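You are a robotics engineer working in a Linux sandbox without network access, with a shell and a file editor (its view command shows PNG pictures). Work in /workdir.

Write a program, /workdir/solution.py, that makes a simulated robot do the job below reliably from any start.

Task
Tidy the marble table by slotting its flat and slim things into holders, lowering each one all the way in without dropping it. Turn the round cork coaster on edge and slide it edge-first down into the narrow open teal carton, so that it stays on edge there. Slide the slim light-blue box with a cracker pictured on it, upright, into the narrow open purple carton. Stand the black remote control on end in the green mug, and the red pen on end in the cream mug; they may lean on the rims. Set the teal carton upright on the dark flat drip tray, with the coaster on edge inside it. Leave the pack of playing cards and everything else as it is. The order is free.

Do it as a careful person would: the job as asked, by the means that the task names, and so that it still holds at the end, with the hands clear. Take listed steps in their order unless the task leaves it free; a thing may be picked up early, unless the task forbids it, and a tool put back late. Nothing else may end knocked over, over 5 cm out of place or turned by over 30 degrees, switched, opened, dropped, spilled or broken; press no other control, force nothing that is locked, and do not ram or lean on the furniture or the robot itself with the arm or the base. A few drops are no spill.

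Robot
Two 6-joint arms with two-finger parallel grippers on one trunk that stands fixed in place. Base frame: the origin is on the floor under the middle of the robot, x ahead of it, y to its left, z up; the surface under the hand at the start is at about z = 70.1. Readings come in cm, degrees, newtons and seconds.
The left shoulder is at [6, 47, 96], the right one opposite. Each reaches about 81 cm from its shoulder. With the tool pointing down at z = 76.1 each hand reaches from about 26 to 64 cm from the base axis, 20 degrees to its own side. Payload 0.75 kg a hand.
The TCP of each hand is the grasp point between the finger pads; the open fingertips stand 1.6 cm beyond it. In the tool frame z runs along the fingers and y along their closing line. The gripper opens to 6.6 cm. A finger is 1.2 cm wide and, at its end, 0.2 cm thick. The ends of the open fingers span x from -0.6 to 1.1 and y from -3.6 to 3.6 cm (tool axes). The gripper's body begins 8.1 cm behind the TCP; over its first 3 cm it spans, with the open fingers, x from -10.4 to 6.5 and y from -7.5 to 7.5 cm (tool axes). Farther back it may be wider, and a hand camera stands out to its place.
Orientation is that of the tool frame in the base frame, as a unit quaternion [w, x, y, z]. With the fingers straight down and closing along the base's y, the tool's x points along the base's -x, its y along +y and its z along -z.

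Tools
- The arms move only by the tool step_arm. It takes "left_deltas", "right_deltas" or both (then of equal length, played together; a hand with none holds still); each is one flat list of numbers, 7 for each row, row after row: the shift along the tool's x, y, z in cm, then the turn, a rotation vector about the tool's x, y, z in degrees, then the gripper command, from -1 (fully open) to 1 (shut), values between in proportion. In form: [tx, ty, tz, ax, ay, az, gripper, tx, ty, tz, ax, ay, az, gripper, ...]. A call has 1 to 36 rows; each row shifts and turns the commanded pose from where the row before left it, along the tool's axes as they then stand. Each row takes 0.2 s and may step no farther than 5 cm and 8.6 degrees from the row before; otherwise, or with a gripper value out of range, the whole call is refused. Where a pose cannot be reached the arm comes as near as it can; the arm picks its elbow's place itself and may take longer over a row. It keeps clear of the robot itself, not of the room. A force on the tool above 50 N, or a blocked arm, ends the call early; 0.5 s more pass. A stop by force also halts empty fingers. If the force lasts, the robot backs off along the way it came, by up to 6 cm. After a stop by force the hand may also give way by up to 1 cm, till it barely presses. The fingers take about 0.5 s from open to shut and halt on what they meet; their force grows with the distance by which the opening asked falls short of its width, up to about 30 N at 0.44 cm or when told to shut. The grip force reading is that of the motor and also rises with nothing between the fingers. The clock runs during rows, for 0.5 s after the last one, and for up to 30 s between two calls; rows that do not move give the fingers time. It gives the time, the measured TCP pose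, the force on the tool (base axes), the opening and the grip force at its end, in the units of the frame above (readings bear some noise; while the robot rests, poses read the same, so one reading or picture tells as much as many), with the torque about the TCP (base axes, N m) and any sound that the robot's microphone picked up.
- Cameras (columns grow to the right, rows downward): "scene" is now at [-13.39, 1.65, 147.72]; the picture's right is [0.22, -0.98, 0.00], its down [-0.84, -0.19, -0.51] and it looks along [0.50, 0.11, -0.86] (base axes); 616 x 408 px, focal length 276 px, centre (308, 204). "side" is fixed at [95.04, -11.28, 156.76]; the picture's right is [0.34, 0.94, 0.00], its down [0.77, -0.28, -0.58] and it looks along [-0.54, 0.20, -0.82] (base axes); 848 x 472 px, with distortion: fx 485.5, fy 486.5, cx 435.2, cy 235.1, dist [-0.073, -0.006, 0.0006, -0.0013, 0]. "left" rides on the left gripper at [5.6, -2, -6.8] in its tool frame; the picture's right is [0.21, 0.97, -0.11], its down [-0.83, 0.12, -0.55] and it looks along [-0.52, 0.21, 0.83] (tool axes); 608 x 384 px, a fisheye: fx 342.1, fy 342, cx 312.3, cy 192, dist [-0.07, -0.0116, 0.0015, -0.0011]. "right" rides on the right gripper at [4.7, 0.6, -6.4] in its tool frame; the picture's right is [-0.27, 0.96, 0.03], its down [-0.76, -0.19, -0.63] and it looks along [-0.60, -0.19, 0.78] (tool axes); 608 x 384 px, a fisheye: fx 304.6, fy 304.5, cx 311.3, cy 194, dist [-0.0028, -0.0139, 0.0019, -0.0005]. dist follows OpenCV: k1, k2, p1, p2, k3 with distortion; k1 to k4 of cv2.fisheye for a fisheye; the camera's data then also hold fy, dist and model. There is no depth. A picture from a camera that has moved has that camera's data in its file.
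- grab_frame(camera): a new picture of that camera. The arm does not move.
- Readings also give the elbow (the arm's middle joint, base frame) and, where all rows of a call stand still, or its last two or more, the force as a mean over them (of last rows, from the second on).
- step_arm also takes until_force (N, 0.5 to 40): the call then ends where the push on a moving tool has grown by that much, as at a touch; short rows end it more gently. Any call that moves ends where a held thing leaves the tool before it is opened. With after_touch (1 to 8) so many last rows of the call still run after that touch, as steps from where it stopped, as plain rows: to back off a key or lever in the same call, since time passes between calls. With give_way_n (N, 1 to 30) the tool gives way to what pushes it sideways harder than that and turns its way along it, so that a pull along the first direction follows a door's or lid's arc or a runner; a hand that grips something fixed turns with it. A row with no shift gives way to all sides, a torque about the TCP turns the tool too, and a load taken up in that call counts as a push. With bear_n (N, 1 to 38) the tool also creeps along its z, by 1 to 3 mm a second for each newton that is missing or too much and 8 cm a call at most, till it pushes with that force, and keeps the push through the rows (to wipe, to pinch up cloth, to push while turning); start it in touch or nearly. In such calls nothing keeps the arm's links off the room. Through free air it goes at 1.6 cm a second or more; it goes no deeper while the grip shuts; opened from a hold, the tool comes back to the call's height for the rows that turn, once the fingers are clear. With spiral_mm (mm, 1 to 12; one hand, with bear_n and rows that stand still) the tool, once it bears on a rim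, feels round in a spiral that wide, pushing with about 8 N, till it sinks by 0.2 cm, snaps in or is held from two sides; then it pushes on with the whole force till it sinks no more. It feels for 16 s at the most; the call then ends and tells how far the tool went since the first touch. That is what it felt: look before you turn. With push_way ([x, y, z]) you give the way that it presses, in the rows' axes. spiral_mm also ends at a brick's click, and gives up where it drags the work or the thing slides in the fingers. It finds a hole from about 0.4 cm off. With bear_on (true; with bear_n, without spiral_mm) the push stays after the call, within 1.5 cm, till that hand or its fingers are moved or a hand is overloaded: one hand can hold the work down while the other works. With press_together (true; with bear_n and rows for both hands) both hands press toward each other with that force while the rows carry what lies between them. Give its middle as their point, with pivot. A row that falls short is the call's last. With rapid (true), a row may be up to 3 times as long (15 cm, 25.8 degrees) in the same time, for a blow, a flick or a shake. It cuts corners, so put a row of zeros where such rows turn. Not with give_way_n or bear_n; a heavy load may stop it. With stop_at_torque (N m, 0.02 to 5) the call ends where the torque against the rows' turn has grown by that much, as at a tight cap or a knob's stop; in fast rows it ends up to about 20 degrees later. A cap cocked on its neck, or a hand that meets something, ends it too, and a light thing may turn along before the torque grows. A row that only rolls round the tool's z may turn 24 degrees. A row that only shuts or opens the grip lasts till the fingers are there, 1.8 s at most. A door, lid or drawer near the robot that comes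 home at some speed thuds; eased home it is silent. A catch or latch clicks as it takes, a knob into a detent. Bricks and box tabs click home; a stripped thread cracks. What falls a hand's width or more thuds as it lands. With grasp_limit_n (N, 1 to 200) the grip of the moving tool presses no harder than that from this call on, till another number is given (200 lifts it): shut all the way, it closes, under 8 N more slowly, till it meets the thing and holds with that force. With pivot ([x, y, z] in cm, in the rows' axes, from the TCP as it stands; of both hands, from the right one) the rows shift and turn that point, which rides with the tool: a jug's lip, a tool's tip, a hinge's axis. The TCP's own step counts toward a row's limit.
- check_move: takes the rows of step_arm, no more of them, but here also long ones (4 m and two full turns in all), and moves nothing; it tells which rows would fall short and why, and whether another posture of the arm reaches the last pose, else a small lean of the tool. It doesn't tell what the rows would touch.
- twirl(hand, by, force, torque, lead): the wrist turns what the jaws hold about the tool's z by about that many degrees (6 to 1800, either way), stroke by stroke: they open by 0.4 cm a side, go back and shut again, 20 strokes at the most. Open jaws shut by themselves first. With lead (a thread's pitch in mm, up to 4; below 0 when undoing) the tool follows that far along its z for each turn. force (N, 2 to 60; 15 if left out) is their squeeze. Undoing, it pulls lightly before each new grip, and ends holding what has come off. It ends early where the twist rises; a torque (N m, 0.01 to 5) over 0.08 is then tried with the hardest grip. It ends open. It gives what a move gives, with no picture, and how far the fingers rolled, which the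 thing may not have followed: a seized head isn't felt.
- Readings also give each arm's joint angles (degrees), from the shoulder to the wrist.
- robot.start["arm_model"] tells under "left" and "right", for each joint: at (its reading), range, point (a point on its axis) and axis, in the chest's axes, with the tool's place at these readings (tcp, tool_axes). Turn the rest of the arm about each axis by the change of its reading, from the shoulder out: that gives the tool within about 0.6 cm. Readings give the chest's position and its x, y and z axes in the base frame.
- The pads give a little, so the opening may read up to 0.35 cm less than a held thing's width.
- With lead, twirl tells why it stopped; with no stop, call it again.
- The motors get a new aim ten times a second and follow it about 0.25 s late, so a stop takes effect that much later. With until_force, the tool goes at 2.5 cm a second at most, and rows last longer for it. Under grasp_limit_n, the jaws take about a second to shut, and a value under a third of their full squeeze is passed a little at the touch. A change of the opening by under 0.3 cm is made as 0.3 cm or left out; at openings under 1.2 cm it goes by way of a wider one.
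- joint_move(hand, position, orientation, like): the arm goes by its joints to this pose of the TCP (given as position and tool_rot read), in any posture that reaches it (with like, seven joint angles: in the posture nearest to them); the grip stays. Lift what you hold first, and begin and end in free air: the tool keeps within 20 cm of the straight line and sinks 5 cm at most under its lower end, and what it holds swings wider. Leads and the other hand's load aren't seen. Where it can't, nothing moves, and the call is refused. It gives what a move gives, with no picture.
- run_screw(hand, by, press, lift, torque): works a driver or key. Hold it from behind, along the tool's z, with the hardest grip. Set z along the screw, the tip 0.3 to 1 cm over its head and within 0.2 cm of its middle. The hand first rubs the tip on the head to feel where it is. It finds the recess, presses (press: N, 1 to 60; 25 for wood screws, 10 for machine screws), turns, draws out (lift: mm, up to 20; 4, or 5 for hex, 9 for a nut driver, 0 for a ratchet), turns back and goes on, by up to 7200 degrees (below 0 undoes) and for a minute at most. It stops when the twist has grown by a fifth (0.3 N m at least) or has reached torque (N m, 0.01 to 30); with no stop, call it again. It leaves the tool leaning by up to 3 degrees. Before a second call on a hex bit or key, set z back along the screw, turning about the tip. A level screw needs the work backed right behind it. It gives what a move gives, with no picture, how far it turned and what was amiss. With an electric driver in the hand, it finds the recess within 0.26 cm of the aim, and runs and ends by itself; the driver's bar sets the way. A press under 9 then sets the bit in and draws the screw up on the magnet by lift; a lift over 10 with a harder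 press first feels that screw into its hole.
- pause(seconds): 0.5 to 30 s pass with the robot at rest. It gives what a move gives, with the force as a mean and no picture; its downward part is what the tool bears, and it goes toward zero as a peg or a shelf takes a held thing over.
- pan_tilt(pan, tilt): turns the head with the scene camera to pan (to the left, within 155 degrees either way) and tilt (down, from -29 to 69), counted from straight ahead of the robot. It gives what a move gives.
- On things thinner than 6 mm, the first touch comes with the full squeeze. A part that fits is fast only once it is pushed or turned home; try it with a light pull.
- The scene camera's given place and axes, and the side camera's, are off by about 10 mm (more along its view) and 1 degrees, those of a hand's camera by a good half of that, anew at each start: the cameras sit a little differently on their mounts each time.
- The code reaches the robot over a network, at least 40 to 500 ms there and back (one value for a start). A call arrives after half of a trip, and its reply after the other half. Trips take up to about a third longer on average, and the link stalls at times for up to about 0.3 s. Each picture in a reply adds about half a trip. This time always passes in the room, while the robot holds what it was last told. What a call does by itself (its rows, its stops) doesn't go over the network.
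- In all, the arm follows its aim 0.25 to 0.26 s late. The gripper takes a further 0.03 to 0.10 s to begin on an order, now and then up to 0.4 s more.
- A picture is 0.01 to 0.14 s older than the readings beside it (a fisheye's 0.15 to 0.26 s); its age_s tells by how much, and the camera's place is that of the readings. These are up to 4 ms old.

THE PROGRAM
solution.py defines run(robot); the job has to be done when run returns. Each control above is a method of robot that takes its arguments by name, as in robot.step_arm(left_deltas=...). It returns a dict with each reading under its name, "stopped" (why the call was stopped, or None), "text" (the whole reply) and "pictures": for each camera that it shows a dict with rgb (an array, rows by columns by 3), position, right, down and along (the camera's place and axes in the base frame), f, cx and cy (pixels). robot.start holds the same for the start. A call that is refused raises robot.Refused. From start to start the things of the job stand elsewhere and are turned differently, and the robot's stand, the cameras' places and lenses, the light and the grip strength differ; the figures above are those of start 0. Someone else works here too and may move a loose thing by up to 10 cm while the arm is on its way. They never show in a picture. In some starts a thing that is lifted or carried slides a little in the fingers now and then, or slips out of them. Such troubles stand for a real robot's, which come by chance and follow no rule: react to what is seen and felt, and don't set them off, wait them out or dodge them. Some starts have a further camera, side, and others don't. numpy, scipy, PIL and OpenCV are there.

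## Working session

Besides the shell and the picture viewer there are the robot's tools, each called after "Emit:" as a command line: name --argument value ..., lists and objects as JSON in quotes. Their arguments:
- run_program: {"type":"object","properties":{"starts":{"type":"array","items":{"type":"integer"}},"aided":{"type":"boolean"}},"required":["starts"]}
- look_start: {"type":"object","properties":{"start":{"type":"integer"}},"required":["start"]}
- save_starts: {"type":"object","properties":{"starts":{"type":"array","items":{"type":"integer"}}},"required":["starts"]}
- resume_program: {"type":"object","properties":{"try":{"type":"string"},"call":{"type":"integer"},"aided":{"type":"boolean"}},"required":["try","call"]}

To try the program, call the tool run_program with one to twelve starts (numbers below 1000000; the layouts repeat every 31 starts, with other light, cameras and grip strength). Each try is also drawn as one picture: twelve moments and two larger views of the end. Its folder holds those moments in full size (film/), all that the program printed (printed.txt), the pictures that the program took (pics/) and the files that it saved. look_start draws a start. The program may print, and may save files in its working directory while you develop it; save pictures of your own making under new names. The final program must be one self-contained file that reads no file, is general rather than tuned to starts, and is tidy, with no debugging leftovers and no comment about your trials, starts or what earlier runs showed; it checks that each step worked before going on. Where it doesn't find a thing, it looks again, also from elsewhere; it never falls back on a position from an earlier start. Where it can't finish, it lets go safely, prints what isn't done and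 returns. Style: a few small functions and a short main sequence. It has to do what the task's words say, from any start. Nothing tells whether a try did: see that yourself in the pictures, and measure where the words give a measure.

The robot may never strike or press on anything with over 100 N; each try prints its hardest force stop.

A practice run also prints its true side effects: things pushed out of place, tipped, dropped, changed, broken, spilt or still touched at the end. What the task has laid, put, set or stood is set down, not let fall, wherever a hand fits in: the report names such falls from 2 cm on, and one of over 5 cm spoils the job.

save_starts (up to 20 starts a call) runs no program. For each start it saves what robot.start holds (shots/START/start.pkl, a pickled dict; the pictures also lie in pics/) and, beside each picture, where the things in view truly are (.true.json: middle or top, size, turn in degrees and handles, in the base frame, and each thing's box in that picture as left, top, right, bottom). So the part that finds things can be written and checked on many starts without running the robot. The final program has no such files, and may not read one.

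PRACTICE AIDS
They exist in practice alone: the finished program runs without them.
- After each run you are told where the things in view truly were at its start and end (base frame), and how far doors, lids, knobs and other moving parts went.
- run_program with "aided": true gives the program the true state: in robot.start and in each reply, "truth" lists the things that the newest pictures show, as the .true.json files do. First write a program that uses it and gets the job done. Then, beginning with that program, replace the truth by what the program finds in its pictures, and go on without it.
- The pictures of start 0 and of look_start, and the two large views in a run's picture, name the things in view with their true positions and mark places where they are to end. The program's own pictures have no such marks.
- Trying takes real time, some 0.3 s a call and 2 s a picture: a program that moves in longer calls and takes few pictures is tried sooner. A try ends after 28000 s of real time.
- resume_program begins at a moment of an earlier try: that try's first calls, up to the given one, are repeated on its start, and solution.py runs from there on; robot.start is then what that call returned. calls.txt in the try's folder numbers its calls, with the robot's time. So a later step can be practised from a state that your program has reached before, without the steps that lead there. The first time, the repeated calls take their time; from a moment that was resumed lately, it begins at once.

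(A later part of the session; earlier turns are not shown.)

View /workdir/runs/079_start185/film.png

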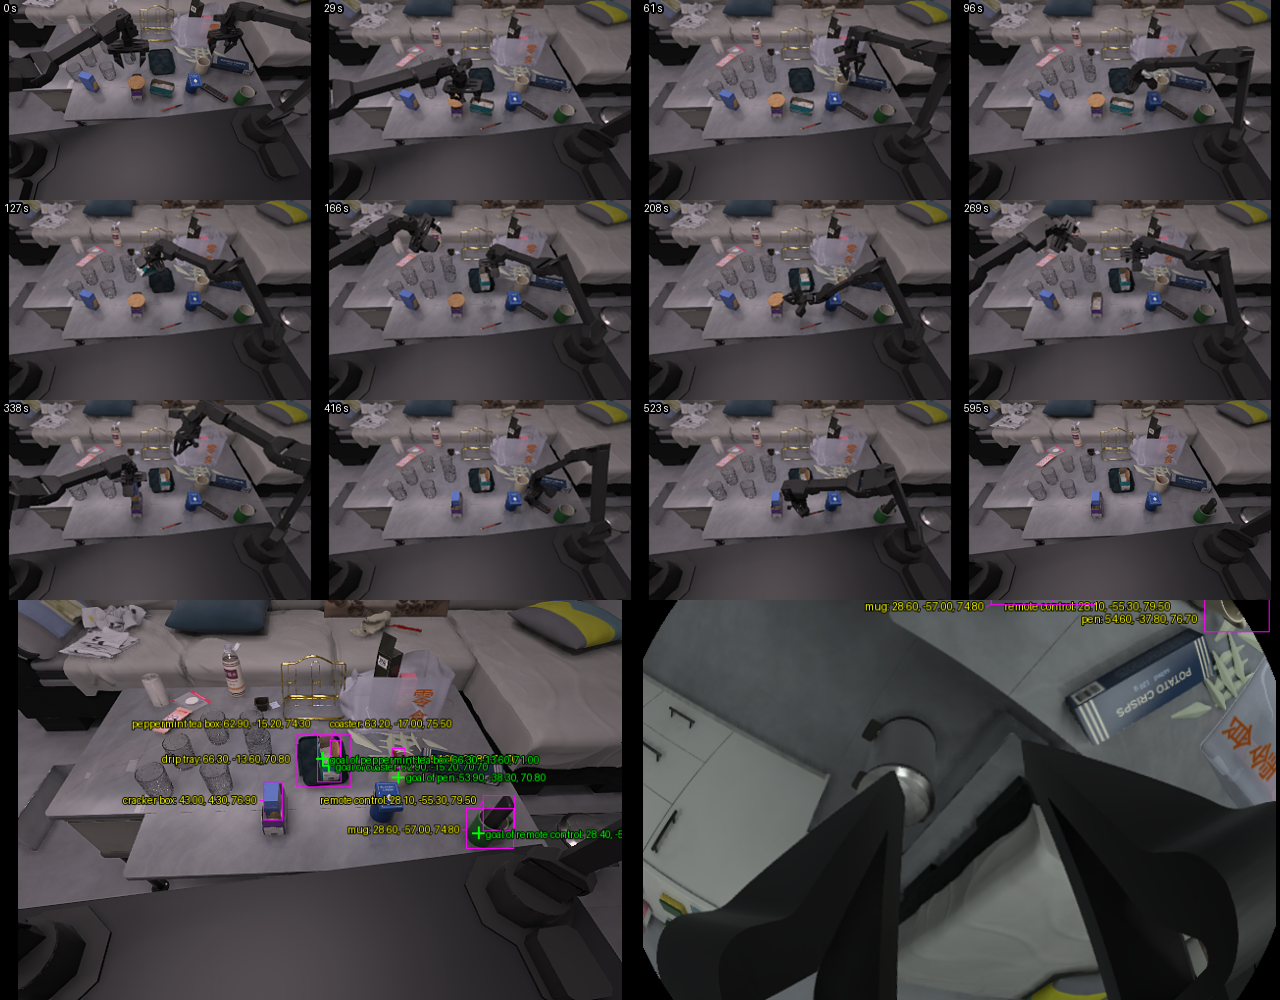

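View /workdir/runs/079_start179/film.png

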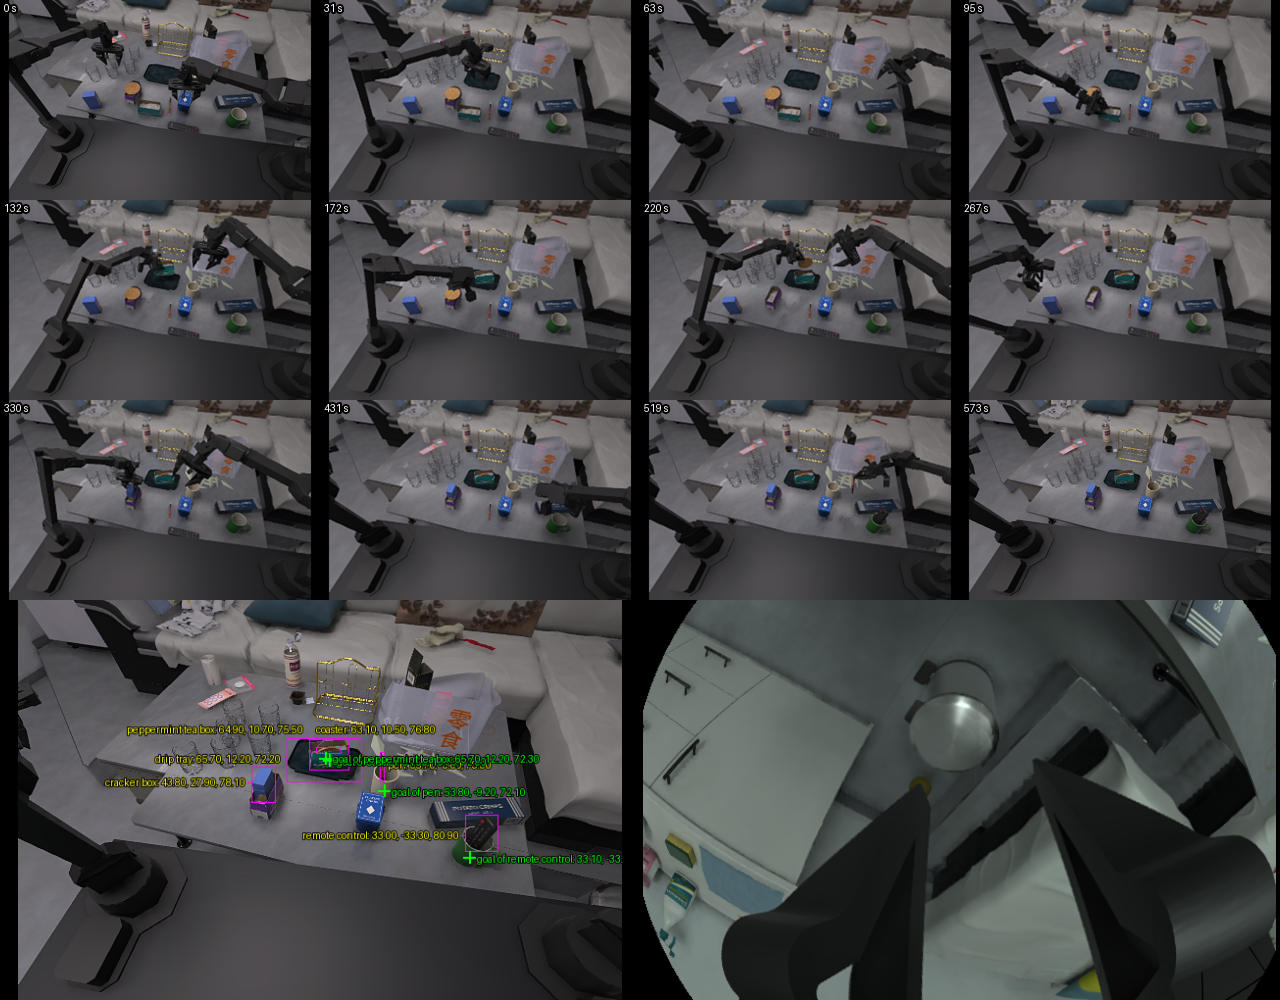

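```bash
cd /workdir && cp solution.py dev/final_v2.py && sed -n 1,480p solution.py
```

```text
"""Tidy the marble table: slot the coaster, cracker box, remote and pen into their holders.

Lengths are in cm, angles in degrees, poses are 4x4 matrices in the base frame.
"""
from collections import Counter, namedtuple
from contextlib import suppress
from copy import copy, deepcopy
from itertools import combinations, product

import cv2
import numpy as np
from numpy.linalg import inv, norm
from scipy.ndimage import distance_transform_edt, gaussian_filter, grey_erosion, map_coordinates
from scipy.spatial import ConvexHull, Delaunay
from scipy.spatial.transform import Rotation

X, Y, Z = 0, 1, 2


# ---------------------------------------------------------------- poses and kinematics

def turn(axis, angle):
    """Rotation about one axis; an array of angles gives a stack of them."""
    a = np.radians(np.asarray(angle, float))
    pose = np.tile(np.eye(4), a.shape + (1, 1))
    i, j = (axis + 1) % 3, (axis + 2) % 3
    pose[..., i, i] = pose[..., j, j] = np.cos(a)
    pose[..., j, i], pose[..., i, j] = np.sin(a), -np.sin(a)
    return pose


def shift(x=0.0, y=0.0, z=0.0):
    """Translation; arrays give a stack of them."""
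    pose = np.tile(np.eye(4), np.broadcast(x, y, z).shape + (1, 1))
    pose[..., X, 3], pose[..., Y, 3], pose[..., Z, 3] = x, y, z
    return pose


def nudge(step):
    """The pose for a shift and a rotation vector (six numbers)."""
    pose = np.eye(4)
    pose[:3, :3], pose[:3, 3] = cv2.Rodrigues(np.radians(step[3:6]))[0], step[:3]
    return pose


def step_between(first, second):
    """The six numbers that lead from one pose to another, in the axes of the first."""
    step = inv(first) @ second
    return np.r_[step[:3, 3], Rotation.from_matrix(step[:3, :3]).as_rotvec(degrees=True)]


def place(pose, points):
    """Points as seen from outside a pose (or from outside each of a stack of poses)."""
    return points @ np.swapaxes(pose[..., :3, :3], -1, -2) + pose[..., None, :3, 3]


def unit(vectors):
    return vectors / (norm(vectors, axis=-1, keepdims=True) + 1e-9)


def wrap(angle):
    return (angle + 180) % 360 - 180


SHOULDER = {"left": np.array([6.0, 47.0, 96.0]), "right": np.array([6.0, -47.0, 96.0])}
OTHER = {"left": "right", "right": "left"}
UPPER_ARM, ELBOW_OFFSET, FOREARM, HAND = 30.0, 6.0, 30.0, 20.0
JOINT_MIN = np.array([-120.0, -60.0, 30.0, -170.0, 8.0, -170.0])
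JOINT_MAX = np.array([120.0, 68.0, 165.0, 170.0, 122.0, 170.0])


def links(side, q):
    """Poses of the elbow, the wrist and the tool for joint angles q."""
    q = np.moveaxis(np.asarray(q), -1, 0)
    elbow = (shift(*SHOULDER[side]) @ turn(Z, q[0]) @ turn(Y, q[1])
             @ shift(ELBOW_OFFSET, 0, UPPER_ARM) @ turn(Y, q[2]))
    wrist = elbow @ shift(z=FOREARM) @ turn(Z, q[3]) @ turn(Y, q[4])
    return elbow, wrist, wrist @ turn(Z, q[5]) @ shift(z=HAND)


def tool_pose(side, q):
    return links(side, q)[2]


def joints_for(side, pose):
    """Joint angles (elbow up, wrist bent forward) for tool poses; NaN beyond reach."""
    w = pose[..., :3, 3] - HAND * pose[..., :3, Z] - SHOULDER[side]
    span, upper = norm(w, axis=-1), np.hypot(UPPER_ARM, ELBOW_OFFSET)
    waist = np.degrees(np.arctan2(w[..., Y], w[..., X]))
    slope = np.arccos(w[..., Z] / span)
    with np.errstate(invalid="ignore"):
        rise = np.arccos((upper**2 + span**2 - FOREARM**2) / (2 * upper * span))
        drop = np.arccos((FOREARM**2 + span**2 - upper**2) / (2 * FOREARM * span))
        shoulder = np.degrees(slope - rise - np.arctan2(ELBOW_OFFSET, UPPER_ARM))
        pitch = np.degrees(slope + drop)
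        m = turn(Y, -pitch) @ turn(Z, -waist) @ pose
        wrist = np.degrees([np.arctan2(m[..., Y, Z], m[..., X, Z]),
                            np.arccos(np.clip(m[..., Z, Z], -1, 1)),
                            np.arctan2(m[..., Z, Y], -m[..., Z, X])])
    return np.stack([waist, shoulder, pitch - shoulder, *wrist], axis=-1)


def joint_room(q):
    """Degrees left to the nearest joint limit; negative where the posture cannot be taken."""
    return np.nan_to_num(np.minimum(q - JOINT_MIN, JOINT_MAX - q).min(-1), nan=-99.0)


def read_joints(reply, side):
    """The six joint angles of a reply, counted the same way round for both arms."""
    q = np.array(reply[f"{side}_joint angles"])[[0, 1, 3, 4, 5, 6]]
    return q * [-1, 1, 1, -1, 1, -1] if side == "left" else q


def read_pose(reply, side):
    pose = shift(*reply[f"{side}_position"])
    pose[:3, :3] = Rotation.from_quat(np.roll(reply[f"{side}_tool_rot"], -1)).as_matrix()
    return pose


# ---------------------------------------------------------------- shapes

# Hue (from, to), saturation (from, to) and brightness (from, to) against the grey marble.
COLOURS = {
    "red": (-28, 20, 0.18, 9, 0.15, 9),
    "purple": (15, 88, 0.10, 9, 0.05, 9),
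    "light blue": (92, 138, 0.14, 0.64, 0.20, 9),
    "slate": (135, 192, 0.09, 0.58, -1, 0.58),
    "teal": (164, 212, 0.16, 9, 0.15, 9),
    "green": (208, 245, 0.20, 9, 0.08, 9),
    "cork": (-76, -36, 0.31, 9, 0.15, 9),
    "cream": (-98, -46, 0.075, 0.36, 0.22, 9),
    "card": (-88, -28, 0.06, 0.34, 0.05, 9),
    "black": (-200, 200, -1, 0.13, -1, 0.64),
    "marble": (-200, 200, -1, 0.10, 0.66, 9),
}
COLOUR_INDEX = {None: -1, **{name: i for i, name in enumerate(COLOURS)}}


class Shape:
    """A convex body. paint is its colour, or a function of a point and its face's normal;
    rough is how far the real outline may lie off this one; headings are the turns worth trying;
    faces seen at a slant (its sine) of less than sliver do not show."""

    def __init__(self, corners, paint=None, rough=0.08, halo=0.0, sliver=0.0,
                 headings=range(0, 180, 20)):
        hull = ConvexHull(corners)
        self.rough, self.sliver, self.headings = rough, sliver, headings
        self.corners = hull.points[hull.vertices]
        self.planes = np.unique(hull.equations.round(4), axis=0)
        self.middle = (self.corners.min(0) + self.corners.max(0)) / 2
        self.size = np.ptp(self.corners, axis=0)
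        self.paint = paint if callable(paint) else lambda point, normal: paint
        self.sample_faces(hull, halo)
        self.sample_edges(hull)

    def sample_faces(self, hull, halo, count=400):
        """Spread points over the faces, and a halo of points round a flat body."""
        random = np.random.default_rng(0)
        facets = hull.points[hull.simplices]
        area = norm(np.cross(facets[:, 1] - facets[:, 0], facets[:, 2] - facets[:, 0]), axis=1)
        chosen = np.searchsorted(area.cumsum() / area.sum(), (np.arange(count) + 0.5) / count)
        self.points = np.einsum("nk,nki->ni", random.dirichlet([1, 1, 1], count), facets[chosen])
        self.normals = hull.equations[chosen, :3]
        self.colours = np.array([COLOUR_INDEX[self.paint(*sample)]
                                 for sample in zip(self.points, self.normals)])
        self.main_colour = np.bincount(self.colours[self.colours >= 0], minlength=1).argmax()
        waist = self.points[np.abs(self.normals[:, Z]) < 0.7] - self.middle
        waist = waist[::max(1, len(waist) // 40)] if halo else waist[:0]
        self.halo = self.middle + waist * (1 + 2 * halo / self.size) * [1, 1, 0]

    def sample_edges(self, hull, spacing=0.5):
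        """Spread points along the border of each face, anticlockwise as seen from outside."""
        samples = []
        for facet, k in product(range(len(hull.simplices)), range(3)):
            own, other = hull.equations[[facet, hull.neighbors[facet, k]], :3]
            apex, start, end = hull.points[np.roll(hull.simplices[facet], -k)]
            if own @ other > 0.9999:
                continue
            way = unit(end - start) * np.sign(np.cross(end - start, apex - start) @ own)
            count = int(np.clip(round(norm(end - start) / spacing), 1, 30))
            for part in (np.arange(count) + 0.5) / count:
                point = start + part * (end - start)
                colour, beyond = self.paint(point, own), self.paint(point, other)
                border = beyond not in (colour, None)
                samples.append((point, way, own, other, COLOUR_INDEX[colour], border))
        self.edges = [np.array(column) for column in zip(*samples)]

    def gap(self, points):
        """How far points lie outside the body (negative inside)."""
        return (points @ self.planes[:, :3].T + self.planes[:, 3]).max(-1)

    def hit(self, eye, rays, open_top=False):
        """Distance at which each ray from the eye meets the body (inf if it misses)."""
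        slope = rays @ self.planes[:, :3].T + 1e-9
        crossing = -(self.planes[:, :3] @ eye + self.planes[:, 3]) / slope
        enter = np.where(slope < 0, crossing, 0).max(-1)
        leave = np.where(slope > 0, crossing, np.inf).min(-1)
        let_in = open_top & (eye[Z] + enter * rays[:, Z] > self.corners[:, Z].max() - 0.01)
        return np.where(enter < leave, np.where(let_in, leave, enter), np.inf)


def block(xs, ys, zs):
    return np.array(list(product(xs, ys, zs)), float)


def slab(length, width, zs, radius=0.0):
    """Corners of a centred rectangle with rounded corners at each of the heights zs."""
    angles = np.radians(np.arange(0, 360, 15) + 7.5)
    ring = np.c_[np.cos(angles), np.sin(angles)]
    ring = radius * 1.006 * ring + np.sign(ring) * (np.array([length, width]) / 2 - radius)
    return np.array([(x, y, z) for z in zs for x, y in ring])


def carton(colour):
    def paint(point, normal):
        if abs(normal[Z]) > 0.9:
            return "card" if normal[Z] > 0 else None
        label = abs(normal[X]) > 0.7 and normal[Z] < 0.05
        return None if label or point[Z] < 0.3 else colour
    corners = np.r_[slab(13.0, 5.85, [0, 4.4]), slab(12.4, 5.25, [7.5])]
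    return Shape(corners, paint, 0.14, sliver=0.13)


def mug(colour):
    def paint(point, normal):
        return "cream" if normal[Z] > 0.9 else colour
    return Shape(slab(7.75, 7.75, [0.3, 9.45], 3.87), paint, headings=[0])


def cracker_box():
    def paint(point, normal):
        pictured = abs(normal[X]) > 0.9 and 0.4 < point[Z] < 6
        return None if pictured else "light blue"
    return Shape(slab(6.7, 3.82, [0, 12.5]), paint)


def pen():
    def paint(point, normal):
        return "red" if point[X] < 2 else "black"
    barrel = place(shift(z=0.5) @ turn(Y, 90), slab(1, 1, [-6.3, 5.4], 0.5))
    return Shape(barrel, paint, halo=0.8, headings=range(0, 360, 8))


def finger(sign):
    """The tapering end of a finger, measured from its pad."""
    sections = np.r_[block([-0.22, 0.76], [0, 0.15], [1.6]), block([-1.79, 1.97], [0.4], [-3]),
                     block([-2.3, 1.69], [2.12], [-3])]
    return Shape(sections * [1, sign, 1], rough=0.01,
                 paint=lambda point, normal: "black" if point[Z] > -1.5 else None)


SHAPES = {
    "coaster": Shape(slab(9.55, 9.55, [0, 0.6], 4.77), "cork", headings=[0]),
    "green mug": mug("green"),
    "cracker box": cracker_box(),
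    "purple carton": carton("purple"),
    "teal carton": carton("teal"),
    "cream mug": mug("cream"),
    "remote": Shape(slab(17.6, 4.55, [0.3, 1.45], 1.4), "black", rough=0.12, halo=1.2),
    "pen": pen(),
    "tray": Shape(np.r_[slab(24.8, 15.3, [0.5, 1.5], 3), slab(16.4, 17.6, [0.5, 1.3])],
                  "slate", rough=0.35, halo=1.5),
}
FINGERS = {sign: finger(sign) for sign in (-1, 1)}
KNUCKLES = {sign: Shape(block([-2.6, 3.0], [0.5 * sign, 2.8 * sign], [-3.0, -7.3]))
            for sign in (-1, 1)}
PALM = [Shape(block([-3.2, 3.2], [-7.5, 7.5], [-7.3, -9.7])),
        Shape(block([-3.2, 3.2], [-3.2, 3.2], [-9.7, -22.5])),
        Shape(block([-10.6, -3.2], [-2.4, 2.4], [-9.0, -13.6]))]
ARM = Shape(block([-3, 3], [-3.5, 3.5], [-2, 31]))
FOOT = Shape(np.r_[slab(19, 19, [-12.6, -5], 9.5), slab(10, 10, [2], 5)])
PLATFORM_EDGE = 18.0
PLATFORM = Shape(block([-22, PLATFORM_EDGE], [-60, 60], [75.2, 83.4]))


# ---------------------------------------------------------------- pictures

def ramp(value, low, high, softness):
    """1 between low and high, falling off softly to 0 outside."""
    return np.clip(0.5 + np.minimum(value - low, high - value) / softness, 0, 1)


def surroundings(light):
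    """The brightness of the background, with dark things closed over."""
    small = cv2.resize(light, None, fx=0.125, fy=0.125, interpolation=cv2.INTER_AREA)
    closed = cv2.morphologyEx(small, cv2.MORPH_CLOSE, np.ones((11, 11), np.uint8))
    return cv2.resize(cv2.GaussianBlur(closed, (0, 0), 1), light.shape[::-1])


def bare_marble(log, saturation, light):
    """Where the picture is grey, light and smooth; the embossed glasses are not smooth."""
    grain = np.abs(log - cv2.GaussianBlur(log, (0, 0), 2))
    grain = cv2.medianBlur(np.clip(2000 * grain, 0, 255).astype(np.uint8), 15)
    grey = grey_erosion(saturation < 0.13, 11) & (saturation < 0.09) & (light > 0.4)
    smooth = grain < 5 + 2 * np.percentile(grain[grey] if grey.any() else 0, 30)
    cores = cv2.erode((grey & smooth).astype(np.uint8), np.ones((9, 9)))
    _, patches, stats, _ = cv2.connectedComponentsWithStats(cores)
    return cv2.dilate(cores * (stats[patches, cv2.CC_STAT_AREA] > 400), np.ones((7, 7))) > 0


def gloss(black):
    """The small patches that black encloses."""
    _, patches, stats, _ = cv2.connectedComponentsWithStats(np.uint8(black < 0.5), connectivity=4)
    small = (patches > 0) & (stats[patches, cv2.CC_STAT_AREA] < 0.025 * black.size)
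    return cv2.dilate(np.uint8(small), np.ones((3, 3)))


def stated_pose(picture):
    pose = shift(*picture["position"])
    axes = np.array([picture["right"], picture["down"], picture["along"]]).T
    pose[:3, :3] = Rotation.from_matrix(axes).as_matrix()
    return pose


class View:
    """One picture: its lens, its stated pose and how much each pixel has of each colour."""

    def __init__(self, camera, picture):
        self.camera = camera
        self.focal = np.array([picture["f"], picture.get("fy", picture["f"])])
        self.centre = np.array([picture["cx"], picture["cy"]]) - 0.5
        self.fisheye = np.r_[1, picture["dist"]][::-1] if camera in SHOULDER else None
        self.stated = stated_pose(picture)
        rgb = cv2.GaussianBlur(picture["rgb"].astype(np.float32), (0, 0), 0.8)
        self.size = np.array(rgb.shape[1::-1])
        self.rays = self.coarse_rays()
        self.blind = np.where(self.rays[..., Z] < np.cos(np.radians(62)), 0, np.inf)
        rgb /= self.marble(rgb[::2, ::2])
        self.log = np.log(rgb + 0.08)
        a, b = self.log[..., 0] - self.log[..., 1], self.log[..., 2] - self.log[..., 1]
        hue, saturation, light = np.degrees(np.arctan2(b, a)), np.hypot(a, b), rgb.mean(2)
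        light /= np.clip(surroundings(light), 0.85, 1.7)
        self.colours = np.stack([
            ramp(np.abs(wrap(hue - (h0 + h1) / 2)), -99, (h1 - h0) / 2, 8)
            * ramp(saturation, s0, s1, 0.06) * ramp(light, l0, l1, 0.12)
            for h0, h1, s0, s1, l0, l1 in COLOURS.values()], axis=-1)
        black = self.colours[..., COLOUR_INDEX["black"]]
        black += gloss(black) * np.minimum(self.colours[..., COLOUR_INDEX["marble"]], 1 - black)
        self.bare = bare_marble(self.log.mean(2), saturation, light)

    def project(self, points):
        """Pixels of points given in the camera's axes."""
        radius = np.hypot(points[..., X], points[..., Y]) + 1e-9
        bent = self.bend(np.minimum(np.arctan2(radius, points[..., Z]), 1.4))
        return points[..., :2] * (bent / radius)[..., None] * self.focal + self.centre

    def bend(self, angle):
        if self.fisheye is None:
            return np.tan(angle)
        return angle * np.polyval(self.fisheye, angle**2)

    def coarse_rays(self):
        """Lines of sight of every second pixel, in the camera's axes."""
        grid = np.stack(np.meshgrid(*(np.arange(0, n, 2) for n in self.size)), axis=-1)
        flat = (grid - self.centre) / self.focal
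        angles = np.linspace(0, 1.4, 200)
        angle = np.interp(norm(flat, axis=-1), self.bend(angles), angles)[..., None]
        return np.concatenate([unit(flat) * np.sin(angle), np.cos(angle)], -1).astype(np.float32)

    def marble(self, rgb):
        """The colour of the table top: the commonest bright, greyish one below the horizon."""
        light = rgb.mean(2)
        greyish = (np.ptp(rgb, axis=2) < 0.5 * light) & (light > 55) & (light < 200)
        rays = self.rays @ self.stated[:3, :3].T
        reach = (self.stated[Z, 3] - TABLE_HEIGHT) / np.maximum(-rays[..., Z], 1e-3)
        ahead = self.stated[X, 3] + reach * rays[..., X]
        on_table = greyish & (ahead > 20) & (ahead < 80)
        return np.median(rgb[on_table if on_table.sum() > 500 else light >= np.median(light)], 0)

    def pixels(self, points):
        """Row and column of points in the camera's axes, and whether they are in the picture."""
        uv = np.rint(self.project(points)).astype(int)
        inside = ((uv >= 2) & (uv < self.size - 2)).all(-1)
        uv = np.clip(uv, 0, self.size - 1)
        return uv[..., 1], uv[..., 0], inside


def depth_map(view, shape, pose, open_top=False):
    """Distance to a body along every second pixel's line of sight; pose is in the camera's axes."""
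    middle = place(pose, shape.middle)[0]
    cone = 1 - (0.55 * norm(shape.size) / norm(middle))**2
    near = view.rays @ unit(middle) > (np.sqrt(cone) if cone > 0 else -1)
    depth, back = np.full(near.shape, np.inf, np.float32), inv(pose)
    depth[near] = shape.hit(back[:3, 3], view.rays[near] @ back[:3, :3].T, open_top)
    return depth


def is_bare(view, depth, cover):
    """Whether the picture shows bare table where the body of this depth map should be."""
    expected = depth < cover
    enough = expected.sum() > max(15, 0.3 * np.isfinite(depth).sum())
    return enough and view.bare[::2, ::2][expected].mean() > 0.6


def has_moved(view, shape, before, after):
    """Whether a body's colour shows beyond the pixels that it had before, or the table in them."""
    colours = view.colours[::2, ::2]
    gained = colours[after & ~before, shape.main_colour].sum()
    vacated = colours[before & ~after, COLOUR_INDEX["marble"]].sum()
    return gained + vacated > 0.12 * after.sum()


def likeness(view, shape, poses, cover):
    """For poses in the camera's axes: the share of the body that shows its colours less the share
    that does not, the share in view, and the area that faces the camera.

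    cover is the depth of whatever may hide the body."""
    painted = shape.colours >= 0
    points, colours = place(poses, shape.points[painted]), shape.colours[painted]
    distance = norm(points, axis=-1)
    normals = shape.normals[painted] @ np.swapaxes(poses[..., :3, :3], -1, -2)
    area = np.maximum(-(normals * points).sum(-1), 0) / distance**3
    row, column, inside = view.pixels(points)
    share = area / (area.sum(-1, keepdims=True) + 1e-9)
    share *= inside & (cover[row // 2, column // 2] > distance - 0.4)
    match = (share * (2 * view.colours[row, column, colours] - 1)).sum(-1)
    if len(shape.halo):
        halo = place(poses, shape.halo)
        row, column, inside = view.pixels(halo)
        bare = inside & np.isinf(cover[row // 2, column // 2])
        match -= (bare * (1 - view.colours[row, column, COLOUR_INDEX["marble"]])).mean(-1)
    return match, share.sum(-1), (area * distance**2).sum(-1)


def find_edges(view, shape, pose, cover, reach):
    """Look for the body's outline within reach pixels of where the pose puts it.

    Gives the points of the body, the pixels found for them, the normals there and weights."""
    points, ways, own, other, colours, border = shape.edges
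    sight = unit(points - inv(pose)[:3, 3])
    seen = place(pose, points)
    row, column, inside = view.pixels(seen)
    use = (((own * sight).sum(1) < -shape.sliver) & (border | ((other * sight).sum(1) > 0))
           & (colours >= 0) & inside & (cover[row // 2, column // 2] > norm(seen, axis=1) - 0.4))
    if use.sum() < 4:
        return None
    pixels = view.project(seen[use])
    along = unit(view.project(place(pose, points[use] + 0.02 * ways[use])) - pixels)
    normals = along[:, ::-1] * [-1, 1]
    steps = np.arange(-reach - 5, reach + 6)
    lines = (pixels[:, None] + steps[:, None] * normals[:, None]).astype(np.float32)
    log = cv2.remap(view.log, lines, None, cv2.INTER_LINEAR, borderMode=cv2.BORDER_REPLICATE)
    column, row = np.moveaxis(np.clip(np.rint(lines).astype(int), 0, view.size - 1), -1, 0)
    colour = view.colours[row, column, colours[use, None]]
    contrast = norm(np.gradient(log, axis=1), axis=-1)
    ending = cv2.filter2D(colour, -1, np.array([[1, 1, 1, 0.5, 0, -0.5, -1, -1, -1]]) / 3.5)
    merit = np.clip(ending, 0, 1) * contrast / (contrast + 0.03)
    merit *= (contrast >= np.roll(contrast, 1, 1)) & (contrast >= np.roll(contrast, -1, 1))
    best = (merit * np.exp(-0.5 * (steps / reach)**2))[:, 5:-5].argmax(1) + 5
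    each = np.arange(len(best))
    before, peak, after = (contrast[each, best + k] for k in (-1, 0, 1))
    bend = 4 * peak - 2 * before - 2 * after + 1e-9
    offset = steps[best] + np.clip((after - before) / bend, -1, 1)
    weight = merit[each, best]
    return points[use], pixels + offset[:, None] * normals, normals, weight * (weight > 0.15)


# ---------------------------------------------------------------- what is where

TABLE_HEIGHT = 70.5
CARTON_HEIGHT = 7.5
GRIP_PLANE = turn(X, 90)
PADS = block([0.3], [-0.5, 0.5, 1.5], [0])
UNPLACED = np.array([4, 4, 0.03, 0.2, 0.2, 25])
UNSEATED = np.array([4, 4, 0.4, 0.5, 0.5, 25])
IN_GRIP = np.array([0.3, 0.3, 0.08, 1.5, 1.5, 3.0])
SLID = np.array([0.6, 0.6, 0.08, 2.5, 2.5, 6.0])
IN_HOLDER = np.array([0.3, 0.3, 0.4, 3.0, 3.0, 5.0])
SIZE_SPREAD = {"coaster": 0.03, "cracker box": 0.03, "purple carton": 0.03, "teal carton": 0.03,
               "tray": 0.04}
# The shares of its outline that must be found, and of its surface that must be in view,
# for a thing to count as found in a new place.
PROOF = {"coaster": (0.55, 0.4), "green mug": (0.5, 0.4), "cracker box": (0.74, 0.5),
         "purple carton": (0.35, 0.2), "teal carton": (0.5, 0.4),
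         "cream mug": (0.42, 0.5), "remote": (0.8, 0.6), "pen": (0.55, 0.5), "tray": (0.7, 0.45)}
CELLS = np.moveaxis(np.mgrid[-2:90, -95:96, -2:34], 0, -1).astype(np.float32)
FLAT = [COLOUR_INDEX[colour] for colour in ("slate", "black", "red")]
ANY_BACKDROP, SAME_PLACE = 999.0, 2.5
HOLDER = {"teal carton": "tray", "coaster": "teal carton", "cracker box": "purple carton",
          "remote": "green mug", "pen": "cream mug"}
```

```bash
cd /workdir && sed -n 481,960p solution.py
```

```text
RESTS = {"coaster": [shift(z=CARTON_HEIGHT)]}


class Belief:
    """A Gaussian estimate of named groups of numbers."""

    def __init__(self, spreads):
        ends = np.cumsum([len(spread) for spread in spreads.values()])
        self.slots = {name: np.arange(end - len(spreads[name]), end)
                      for name, end in zip(spreads, ends)}
        self.mean = np.zeros(ends[-1])
        self.cov = np.diag(np.concatenate(list(spreads.values()))**2)

    def loosen(self, name, spread):
        self.cov[self.slots[name], self.slots[name]] += np.square(spread)

    def fade(self, name, spread, keep=0.0):
        """Forget a group, or all but a share of it."""
        slot = self.slots[name]
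        self.mean[slot] *= keep
        self.cov[slot] *= keep
        self.cov[:, slot] *= keep
        self.loosen(name, np.multiply(spread, np.sqrt(1 - keep**2)))


class Fit:
    """The belief as it would be after matching one body's outline in a picture.

    pose_of gives the body's pose in the camera's axes for a state; the search begins at start."""

    def __init__(self, belief, groups, pose_of, view, shape, cover, start, reach=8):
        self.mean, self.cov, self.pose = belief.mean, belief.cov, start
        self.support = self.surprise = self.match = self.share = self.area = 0.0
        slots = np.concatenate([belief.slots[group] for group in groups])
        for span in (reach, (reach + 2) // 2, max(3, reach // 4)):
            edges = find_edges(view, shape, self.pose, cover, span)
            if edges is None or np.count_nonzero(edges[3]) < 4:
                self.support = 0.0
                return
            self.settle(belief, slots, pose_of, view, shape, edges, span)
        self.match, self.share, self.area = likeness(view, shape, self.pose, cover)

    def settle(self, belief, slots, pose_of, view, shape, edges, span):
        """An iterated Kalman update in which stray edges lose their weight."""
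        points, pixels, normals, weights = edges

        def misses(poses):
            return ((pixels - view.project(place(poses, points))) * normals).sum(-1)

        noise = np.hypot(0.7, shape.rough * view.focal[0] / norm(place(self.pose, points), axis=1))
        miss, identity = misses(self.pose), np.eye(len(self.mean))
        here = misses(pose_of(self.mean))
        varied = np.array([pose_of(self.mean + 1e-3 * identity[slot]) for slot in slots])
        slope = np.zeros((len(points), len(self.mean)))
        slope[:, slots] = (here - misses(varied)).T / 1e-3
        for width in np.linspace(span, span / 4, 3):
            trust = weights / noise**2 / (1 + miss**2 / (noise**2 + width**2))**2
            trust *= min(1.0, 14 / weights.sum())
            gain = inv(identity + (slope.T * trust) @ slope @ belief.cov)
            pull = gain @ (slope.T * trust) @ (here + slope @ (self.mean - belief.mean))
            self.mean = belief.mean + belief.cov @ pull
            self.pose = pose_of(self.mean)
            miss = here = misses(self.pose)
        self.cov = (belief.cov @ gain + gain.T @ belief.cov) / 2
        self.surprise = pull @ belief.cov @ pull
        self.support = np.sum((weights > 0) & (np.abs(miss) < 1.7 * noise)) / (len(miss) + 6)

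    def merit(self):
        """The share of the outline that was found, less something for wrong colours within it.
        Within a nearly whole outline they count for less, since they may be mere gloss."""
        wrong = max(0.2 - self.match / max(self.share, 0.01), 0)
        return self.support - wrong * np.interp(self.support, [0.55, 0.8], [0.4, 0.1])

    def holds(self, support, share):
        return (self.merit() > support and self.share > share
                and self.surprise < 40 * self.support**2)


def slid(poses, middle, moves):
    """Poses moved in their parent's x-y plane and turned about their middles."""
    centre = place(poses, middle)[..., 0, :]
    x, y, angle = np.moveaxis(moves, -1, 0)
    return (shift(centre[..., X] + x, centre[..., Y] + y) @ turn(Z, angle)
            @ shift(-centre[..., X], -centre[..., Y]) @ poses)


def rate(view, shape, poses, cover):
    """How much of the picture each of many poses explains."""
    rated = [likeness(view, shape, poses[i:i + 400], cover) for i in range(0, len(poses), 400)]
    match, _, area = np.concatenate(rated, axis=1)
    return match * area


def best_matches(view, shape, parent, seeds, cover):
    """Slide and turn seed poses in the parent's plane until the colours agree; gives the best
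    pose at each of up to three places."""
    random, found = np.random.default_rng(0), []
    if len(seeds):
        seeds = seeds[np.argsort(-rate(view, shape, parent @ seeds, cover))]
    while len(seeds) and len(found) < 3:
        near = norm(seeds[:, :3, 3] - seeds[0, :3, 3], axis=1) < 10
        best, seeds = seeds[near][:8], seeds[~near]
        for spread in (1.5, 0.9, 0.5, 0.25, 0.12):
            moves = spread * random.normal(size=(12, len(best), 3))
            moves *= [1, 1, 12 * any(shape.headings)]
            tried = np.r_[best, slid(best, shape.middle, moves).reshape(-1, 4, 4)]
            rating = rate(view, shape, parent @ tried, cover)
            best = tried[np.argsort(-rating)[:8]]
        found.append((rating.max(), best[0]))
    return [pose for rating, pose in sorted(found, key=lambda pair: -pair[0]) if rating > 0]


def best_slide(view, shape, parent, start, cover):
    """Swing and shift a held thing between the pads until the colours agree."""
    x, y, angle = block(np.arange(-2, 2.1, 0.5), np.arange(-2, 2.1, 0.5), range(-60, 61, 3)).T
    tried = shift(x, y) @ turn(Z, angle) @ start
    gripped = (shape.gap(place(inv(tried), PADS)).min(1) < 0.3) & (np.hypot(x, y) < 2.1)
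    rating = rate(view, shape, parent @ tried[gripped], cover)
    effort = (np.hypot(x, y) / 2 + np.abs(angle) / 60)[gripped]
    return tried[gripped][np.argsort(0.12 * effort * np.abs(rating) - rating)[:1]]


def best_lean(view, shape, parent, start, cover, holder):
    """Tip and shift a thing within the walls of its holder until the colours agree."""
    random, best, pivot = np.random.default_rng(0), start[None], shift(*holder.middle)
    outline = shape.edges[0][::len(shape.edges[0]) // 60]
    for spread, count in ((1.6, 2400), (0.8, 800), (0.4, 400), (0.2, 200)):
        x, y, z, a, b, c = spread * random.normal(size=(6, count)) * random.random(count)
        moves = shift(x, y, z / 3) @ turn(X, 20 * a) @ turn(Y, 20 * b) @ turn(Z, 20 * c)
        tried = pivot @ moves @ inv(pivot) @ best[np.arange(count) % len(best)]
        points = place(tried, outline)
        within = ((holder.gap(points) < 0)
                  | (points[..., Z] > holder.size[Z]) | (points[..., Z] < 0.5))
        tried = np.r_[best, tried[within.all(1)]]
        best = tried[np.argsort(-rate(view, shape, parent @ tried, cover))[:8]]
    return best[0]


class World:
    """Where the things are and how the arms and cameras are off, refined with every picture."""

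    PLAY = [0.15, 0.2, 0.2, 0.35, 0.35, 0.4]

    def __init__(self, robot):
        self.robot, self.reply = robot, robot.start
        spreads = {"table": [1.0], "scene": [1.0, 1.0, 1.3, 0.9, 0.9, 0.7]}
        for side in SHOULDER:
            spreads[side] = [0.35, 0.35, 0.65, 0.35, 0.35, 0.35]
            spreads[side, "joints"] = [0.5, 0.6, 0.6, 2.5, 2.5, 2.5]
            spreads[side, "base"] = [0.6, 0.6, 0.6, 0.5, 0.5, 0.5]
            spreads[side, "play"] = self.PLAY
        for name in SHAPES:
            spreads[name], spreads[name, "size"] = UNPLACED, [SIZE_SPREAD.get(name, 0.012)]
        self.belief = Belief(spreads)
        self.mount = {side: inv(read_pose(self.reply, side))
                      @ stated_pose(self.reply["pictures"][side]) for side in SHOULDER}
        self.pictured_at = {side: read_joints(self.reply, side) for side in SHOULDER}
        self.known, self.held, self.inside, self.views = {}, {}, {}, {}
        self.lost, self.doubted = set(), set()
        self.close_looks, self.vain_searches = Counter(), Counter()
        self.missed = {name: [] for name in SHAPES}
        self.clutter = (CELLS[..., X] > 20) & (CELLS[..., Z] > 1) & (CELLS[..., Z] < 12)

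    # Poses by the present estimate, or by the given state.

    def value(self, group, state=None):
        return (self.belief.mean if state is None else state)[self.belief.slots[group]]

    def table(self, state=None):
        return TABLE_HEIGHT + self.value("table", state)[0]

    def arm_base(self, side, state=None):
        middle = shift(40, 0, TABLE_HEIGHT)
        return middle @ nudge(self.value((side, "base"), state)) @ inv(middle)

    def joint_error(self, side, state=None):
        return self.value((side, "joints"), state) + self.value((side, "play"), state)

    def tool(self, side, state=None, q=None):
        """Where the tool truly is at the joint readings q (the latest, if left out)."""
        q = read_joints(self.reply, side) if q is None else q
        return self.arm_base(side, state) @ tool_pose(side, q + self.joint_error(side, state))

    def joints(self, side, poses):
        """The joint readings at which the tool truly has these poses."""
        return joints_for(side, inv(self.arm_base(side)) @ poses) - self.joint_error(side)

    def lens(self, side, state=None):
        return self.mount[side] @ nudge(self.value(side, state))

    def camera(self, view, state=None):
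        if view.camera in SHOULDER:
            return self.tool(view.camera, state) @ self.lens(view.camera, state)
        return view.stated @ nudge(self.value("scene", state))

    def parent(self, name, state=None):
        """The frame in whose x-y plane a thing can slide: the pads', a holder's or the table's."""
        if name in self.held:
            return self.tool(self.held[name], state) @ GRIP_PLANE
        if name in self.inside:
            return self.pose(self.inside[name], state)
        return shift(z=self.table(state))

    def pose(self, name, state=None):
        step, start = self.value(name, state), self.known[name]
        pose = nudge(step) @ start
        if name not in self.held:
            pose[:3, 3] = start[:3, 3] + step[:3]
        return self.parent(name, state) @ pose

    def size(self, name, state=None):
        return 1 + self.value((name, "size"), state)[0]

    def body(self, name, state=None):
        """The pose with the thing's size worked in."""
        return self.pose(name, state) @ np.diag([self.size(name, state)] * 3 + [1])

    def middle(self, name):
        return place(self.body(name), SHAPES[name].middle)[0]

    def put(self, name, pose, spread, keeper=None):
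        """Note that a thing now has this pose: in the named hand or holder, or by itself."""
        self.held.pop(name, None)
        self.inside.pop(name, None)
        if keeper:
            (self.held if keeper in SHOULDER else self.inside)[name] = keeper
        self.known[name] = inv(self.parent(name)) @ pose
        self.belief.fade(name, spread)

    def lose(self, name, pose):
        """Note that a thing's place is no longer known; this pose is the best guess."""
        self.put(name, pose, UNSEATED)
        self.lost.add(name)

    def missing(self, name):
        """Whether a thing is lost, or no hand's camera has seen it yet."""
        return name in self.lost or not self.close_looks[name]

    def is_sunk(self, name):
        """Whether a thing reaches well into its holder."""
        corners = place(inv(self.body(HOLDER[name])) @ self.body(name), SHAPES[name].corners)
        return (SHAPES[HOLDER[name]].gap(corners + [0, 0, 2.5]) < 0).any()

    def loose(self):
        """The things that are neither in a hand nor in a holder."""
        return set(SHAPES) - set(self.held) - set(self.inside)

    def hand_parts(self, side):
        tool, width = self.tool(side), self.reply[f"{side}_width"]
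        return [(shape, tool) for shape in PALM] + [
            (shapes[sign], tool @ shift(y=sign * width / 2))
            for shapes in (FINGERS, KNUCKLES) for sign in (-1, 1)]

    def load(self, side):
        return [(SHAPES[name], self.body(name)) for name in self.held if self.held[name] == side]

    def arm_parts(self, side):
        q, shoulder = read_joints(self.reply, side), shift(*SHOULDER[side])
        return [(FOOT, shoulder), (ARM, shoulder @ turn(Z, q[0]) @ turn(Y, q[1])),
                (ARM, links(side, q)[0]), *self.hand_parts(side)]

    def robot_parts(self):
        return [(PLATFORM, np.eye(4)), *self.arm_parts("left"), *self.arm_parts("right")]

    # Taking in a picture.

    def look(self, camera):
        """Take a picture and update all that it shows; gives the names of the things seen."""
        picture = self.robot.grab_frame(camera=camera)["pictures"][camera]
        view = self.views[camera] = View(camera, picture)
        self.let_time_pass()
        if camera in SHOULDER and self.reply[f"{camera}_width"] > 6.4:
            self.find_fingers(view)
        depths = {name: self.depth(name, view) for name in self.known if name not in self.lost}
        depths["robot"] = self.cover(view, self.robot_parts())
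        newcomers, seen = set(filter(self.missing, SHAPES)), set()
        for name in sorted(SHAPES, key=lambda name: -self.plainness(name, view, depths)):
            cover = self.hiding(name, view, depths)
            if self.track(name, view, cover):
                seen.add(name)
                self.lost.discard(name)
                depths[name] = self.depth(name, view)
            elif (name in self.loose() & set(depths) and not self.unsure(camera)
                  and is_bare(view, depths[name], cover)
                  and self.fit(name, view, cover).support < 0.3):
                self.lost.add(name)
                del depths[name]
        self.drop_doubles(view, depths, newcomers)
        if seen and not self.unsure(camera):
            self.carve(view, depths, seen & self.loose())
        self.close_looks.update(seen - self.lost if camera in SHOULDER else [])
        return seen - self.lost

    def drop_doubles(self, view, depths, newcomers):
        """Of two things that are taken to be in one place, only the likelier one is there."""
        def likelihood(name):
            match = likeness(view, SHAPES[name], self.in_view(name, view), depths["robot"])[0]
            return match - 0.3 * (name in newcomers)

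        for pair in combinations(sorted(self.loose() & set(depths) - {"tray"}), 2):
            if norm(self.middle(pair[0]) - self.middle(pair[1])) < SAME_PLACE:
                double = min(pair, key=likelihood)
                self.lost.add(double)
                del self.close_looks[double]

    def depth(self, name, view, open_top=False):
        return depth_map(view, SHAPES[name], self.in_view(name, view), open_top)

    def hiding(self, name, view, depths):
        """The depth of all that may hide a thing. Anything may lie behind one that is in a hand
        or a holder, it shows through its holder's opening, and black does not show on black."""
        others = {other: depth for other, depth in depths.items() if other != name}
        if name in self.loose():
            return np.min(list(others.values()), axis=0)
        if name == "remote":
            others["robot"] = np.where(np.isinf(others["robot"]), np.inf, 0)
        if HOLDER[name] in others:
            others[HOLDER[name]] = self.depth(HOLDER[name], view, open_top=True)
        return np.min(list(others.values()), axis=0).clip(max=ANY_BACKDROP)

    def cover(self, view, parts):
        """The depth beyond which these parts, and the rim of the lens, hide the view."""
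        back = inv(self.camera(view))
        depths = [depth_map(view, shape, back @ pose) for shape, pose in parts]
        return np.minimum(grey_erosion(np.min(depths, axis=0), 5), view.blind)

    def carve(self, view, depths, seen):
        """Whatever stands on the table besides the known things is not where the marble or a flat
        thing shows through. Gloss on the robot or on a tall thing is not taken for marble."""
        flat = self.loose() & {"tray", "remote", "pen"}
        clear = view.colours[::2, ::2, FLAT].max(-1) > 0.5
        clear &= np.isfinite([depths[name] for name in seen & flat]).any(0)
        clear |= view.bare[::2, ::2]
        for name in set(depths) - flat:
            clear &= np.isinf(grey_erosion(depths[name], 11 if name in self.held else 1))
        points = CELLS[self.clutter] + [0, 0, self.table()]
        row, column, inside = view.pixels(place(inv(self.camera(view)), points))
        free = inside & clear[row // 2, column // 2]
        for name in seen:
            plan = place(inv(self.body(name)), points) * [1, 1, 0] + SHAPES[name].middle * [0, 0, 1]
            free |= SHAPES[name].gap(plan) < (1.3 if "mug" in name or name in flat else 2.3)
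        self.clutter[self.clutter] = ~free

    def let_time_pass(self):
        for side, before in self.pictured_at.items():
            self.pictured_at[side] = q = read_joints(self.reply, side)
            self.belief.fade((side, "play"), self.PLAY, np.exp(-np.sqrt(norm(q - before) / 30)))
        for name in self.known:
            drift = IN_GRIP / 4 if name in self.held else [0.03, 0.03, 0, 0, 0, 0.3]
            self.belief.loosen(name, drift)

    def in_view(self, name, view, state=None):
        return inv(self.camera(view, state)) @ self.body(name, state)

    def fit(self, name, view, cover, start=None):
        """Match a thing's outline, beginning where it is expected or at the pose start."""
        start = self.in_view(name, view) if start is None else start
        groups = ["table", view.camera, name, (name, "size")]
        groups += [self.inside[name]] if name in self.inside else []
        groups += product({view.camera, self.held.get(name)} & set(SHOULDER),
                          ("joints", "base", "play"))
        reach = 0.7 * view.focal[0] / norm(place(start, SHAPES[name].middle))
        return Fit(self.belief, groups, lambda state: self.in_view(name, view, state), view,
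                   SHAPES[name], cover, start, int(np.clip(reach, 4, 18)))

    def fit_anew(self, name, view, cover, pose):
        """Match a thing's outline as if it had been moved to this pose in its parent's frame."""
        moved = copy(self)
        moved.known, moved.belief = {**self.known, name: pose}, deepcopy(self.belief)
        moved.belief.fade(name, SLID if name in self.held else IN_HOLDER if name in self.inside
                          else UNSEATED if name in self.known or pose[Z, 3] > 5 else UNPLACED)
        return moved.fit(name, view, cover)

    def accept(self, fit):
        self.belief.mean, self.belief.cov = fit.mean, fit.cov

    def find_fingers(self, view):
        """Tell how the camera sits on the hand from where it sees the open fingers."""
        side, clear = view.camera, np.full(view.blind.shape, np.inf)
        unsure = self.belief.cov.diagonal()[self.belief.slots[side][X]] > 0.05
        for sign, shape in FINGERS.items():
            def pose_of(state, y=sign * self.reply[f"{side}_width"] / 2):
                return inv(self.lens(side, state)) @ shift(y=y)
            fit = Fit(self.belief, [side], pose_of, view, shape, clear, pose_of(None),
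                      36 if unsure else 6)
            if fit.support > 0.5 and fit.surprise < 25:
                self.accept(fit)

    def unsure(self, camera):
        """Whether nothing has told yet which way this camera truly looks."""
        if camera not in SHOULDER:
            return False
        return self.belief.cov.diagonal()[self.belief.slots[camera, "joints"]].max() > 2.0**2

    def plainness(self, name, view, depths):
        """How well a thing shows where it is expected; the plainest are matched first."""
        if name not in depths or self.unsure(view.camera):
            return 0
        fit = self.fit(name, view, self.hiding(name, view, depths))
        return fit.merit() if fit.holds(0.5, 0.2) else 0

    def track(self, name, view, cover):
        """Match a thing where it is expected, unless it shows clearly better somewhere else.
        One that has been sought in vain has to be seen from near by."""
        if self.vain_searches[name] and view.camera == "scene":
            return False
        support, share = PROOF[name] if name in self.loose() else (0.5, 0.15)
        options, standard = [], 0
        if name in self.known and not self.unsure(view.camera):
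            fit = self.fit(name, view, cover)
            standard = fit.merit()
            if fit.holds(0.7 * support, 0.1):
                options.append((standard, fit, self.known[name]))
        for pose in self.search(name, view, cover) if standard < 0.7 else []:
            if name in self.known and not options:
                start = self.in_view(name, view) @ inv(self.pose(name)) @ self.parent(name) @ pose
                fit = self.fit(name, view, cover, start)
                if fit.holds(0.8 * support, share / 2):
                    options.append((fit.merit(), fit, self.known[name]))
            fit = self.fit_anew(name, view, cover, pose)
            if (fit.holds(self.eased(support, name, view, pose), share)
                    and self.may_be_at(name, view, cover, fit.pose)):
                options.append((fit.merit() - 0.2, fit, pose))
        if options:
            _, fit, self.known[name] = max(options, key=lambda option: option[0])
            self.accept(fit)
        return bool(options)

    def eased(self, support, name, view, pose):
        """Less proof will do near a thing's old place, and the longer it has been searched for.
        A red key tells the remote from a shadow."""
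        moved = norm((pose - self.known[name])[:3, 3]) if name in self.known else np.inf
        if name == "remote" and self.missing(name):
            depth = depth_map(view, SHAPES[name], inv(self.camera(view)) @ self.parent(name) @ pose)
            red = view.colours[::2, ::2, COLOUR_INDEX["red"]][np.isfinite(depth)]
            support += -0.1 if (red > 0.5).any() else 0.1
        if name in self.lost and moved < 11:
            support *= 0.8
        return min(support, 0.65 if moved < 4 else 1) * 0.93**self.vain_searches[name]

    def may_be_at(self, name, view, cover, pose):
        """A thing whose place is known does not count as moved just for being half hidden,
        nor can it have moved to where another one is."""
        if self.missing(name) or name not in self.loose():
            return True
        shape = SHAPES[name]
        middle = place(self.camera(view) @ pose, shape.middle)
        others = [other for other in self.loose() - {name, "tray"} if not self.missing(other)]
        before, after = self.depth(name, view) < cover, depth_map(view, shape, pose) < cover
        return (all(norm(middle - self.middle(other)) > SAME_PLACE for other in others)
                and has_moved(view, shape, before, after))

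    def search(self, name, view, cover):
        """Poses in its parent's frame in which a thing agrees with the picture's colours."""
        shape, size = SHAPES[name], np.diag([self.size(name)] * 3 + [1])
        parent = inv(self.camera(view)) @ self.parent(name)
        if name in self.held and (self.held[name] == view.camera or self.is_sunk(name)):
            return []
        if name in self.held:
            start = inv(self.parent(name)) @ self.body(name)
            return list(best_slide(view, shape, parent, start, cover) @ inv(size))
        if name in self.inside:
            holder = SHAPES[self.inside[name]]
            in_picture = view.pixels(place(parent, holder.middle))[2][0]
            if self.inside[name] in self.lost or not in_picture:
                return []
            start = self.known[name] @ size
            return [best_lean(view, shape, parent, start, cover, holder) @ inv(size)]
        seed_sets = [self.seeds(name, view, cover)]
        seed_sets += [np.array(8 * [self.known[name]])] if name in self.known else []
        return [pose @ inv(size) for seeds in seed_sets
                for pose in best_matches(view, shape, parent, seeds @ size, cover)]

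    def is_near_by(self, name, view):
        """Whether a thing's last place is so sure that it need only be sought round there."""
        if name in self.lost and self.vain_searches[name]:
            return False
        return self.close_looks[name] > (view.camera in SHOULDER)

    def seeds(self, name, view, cover):
```

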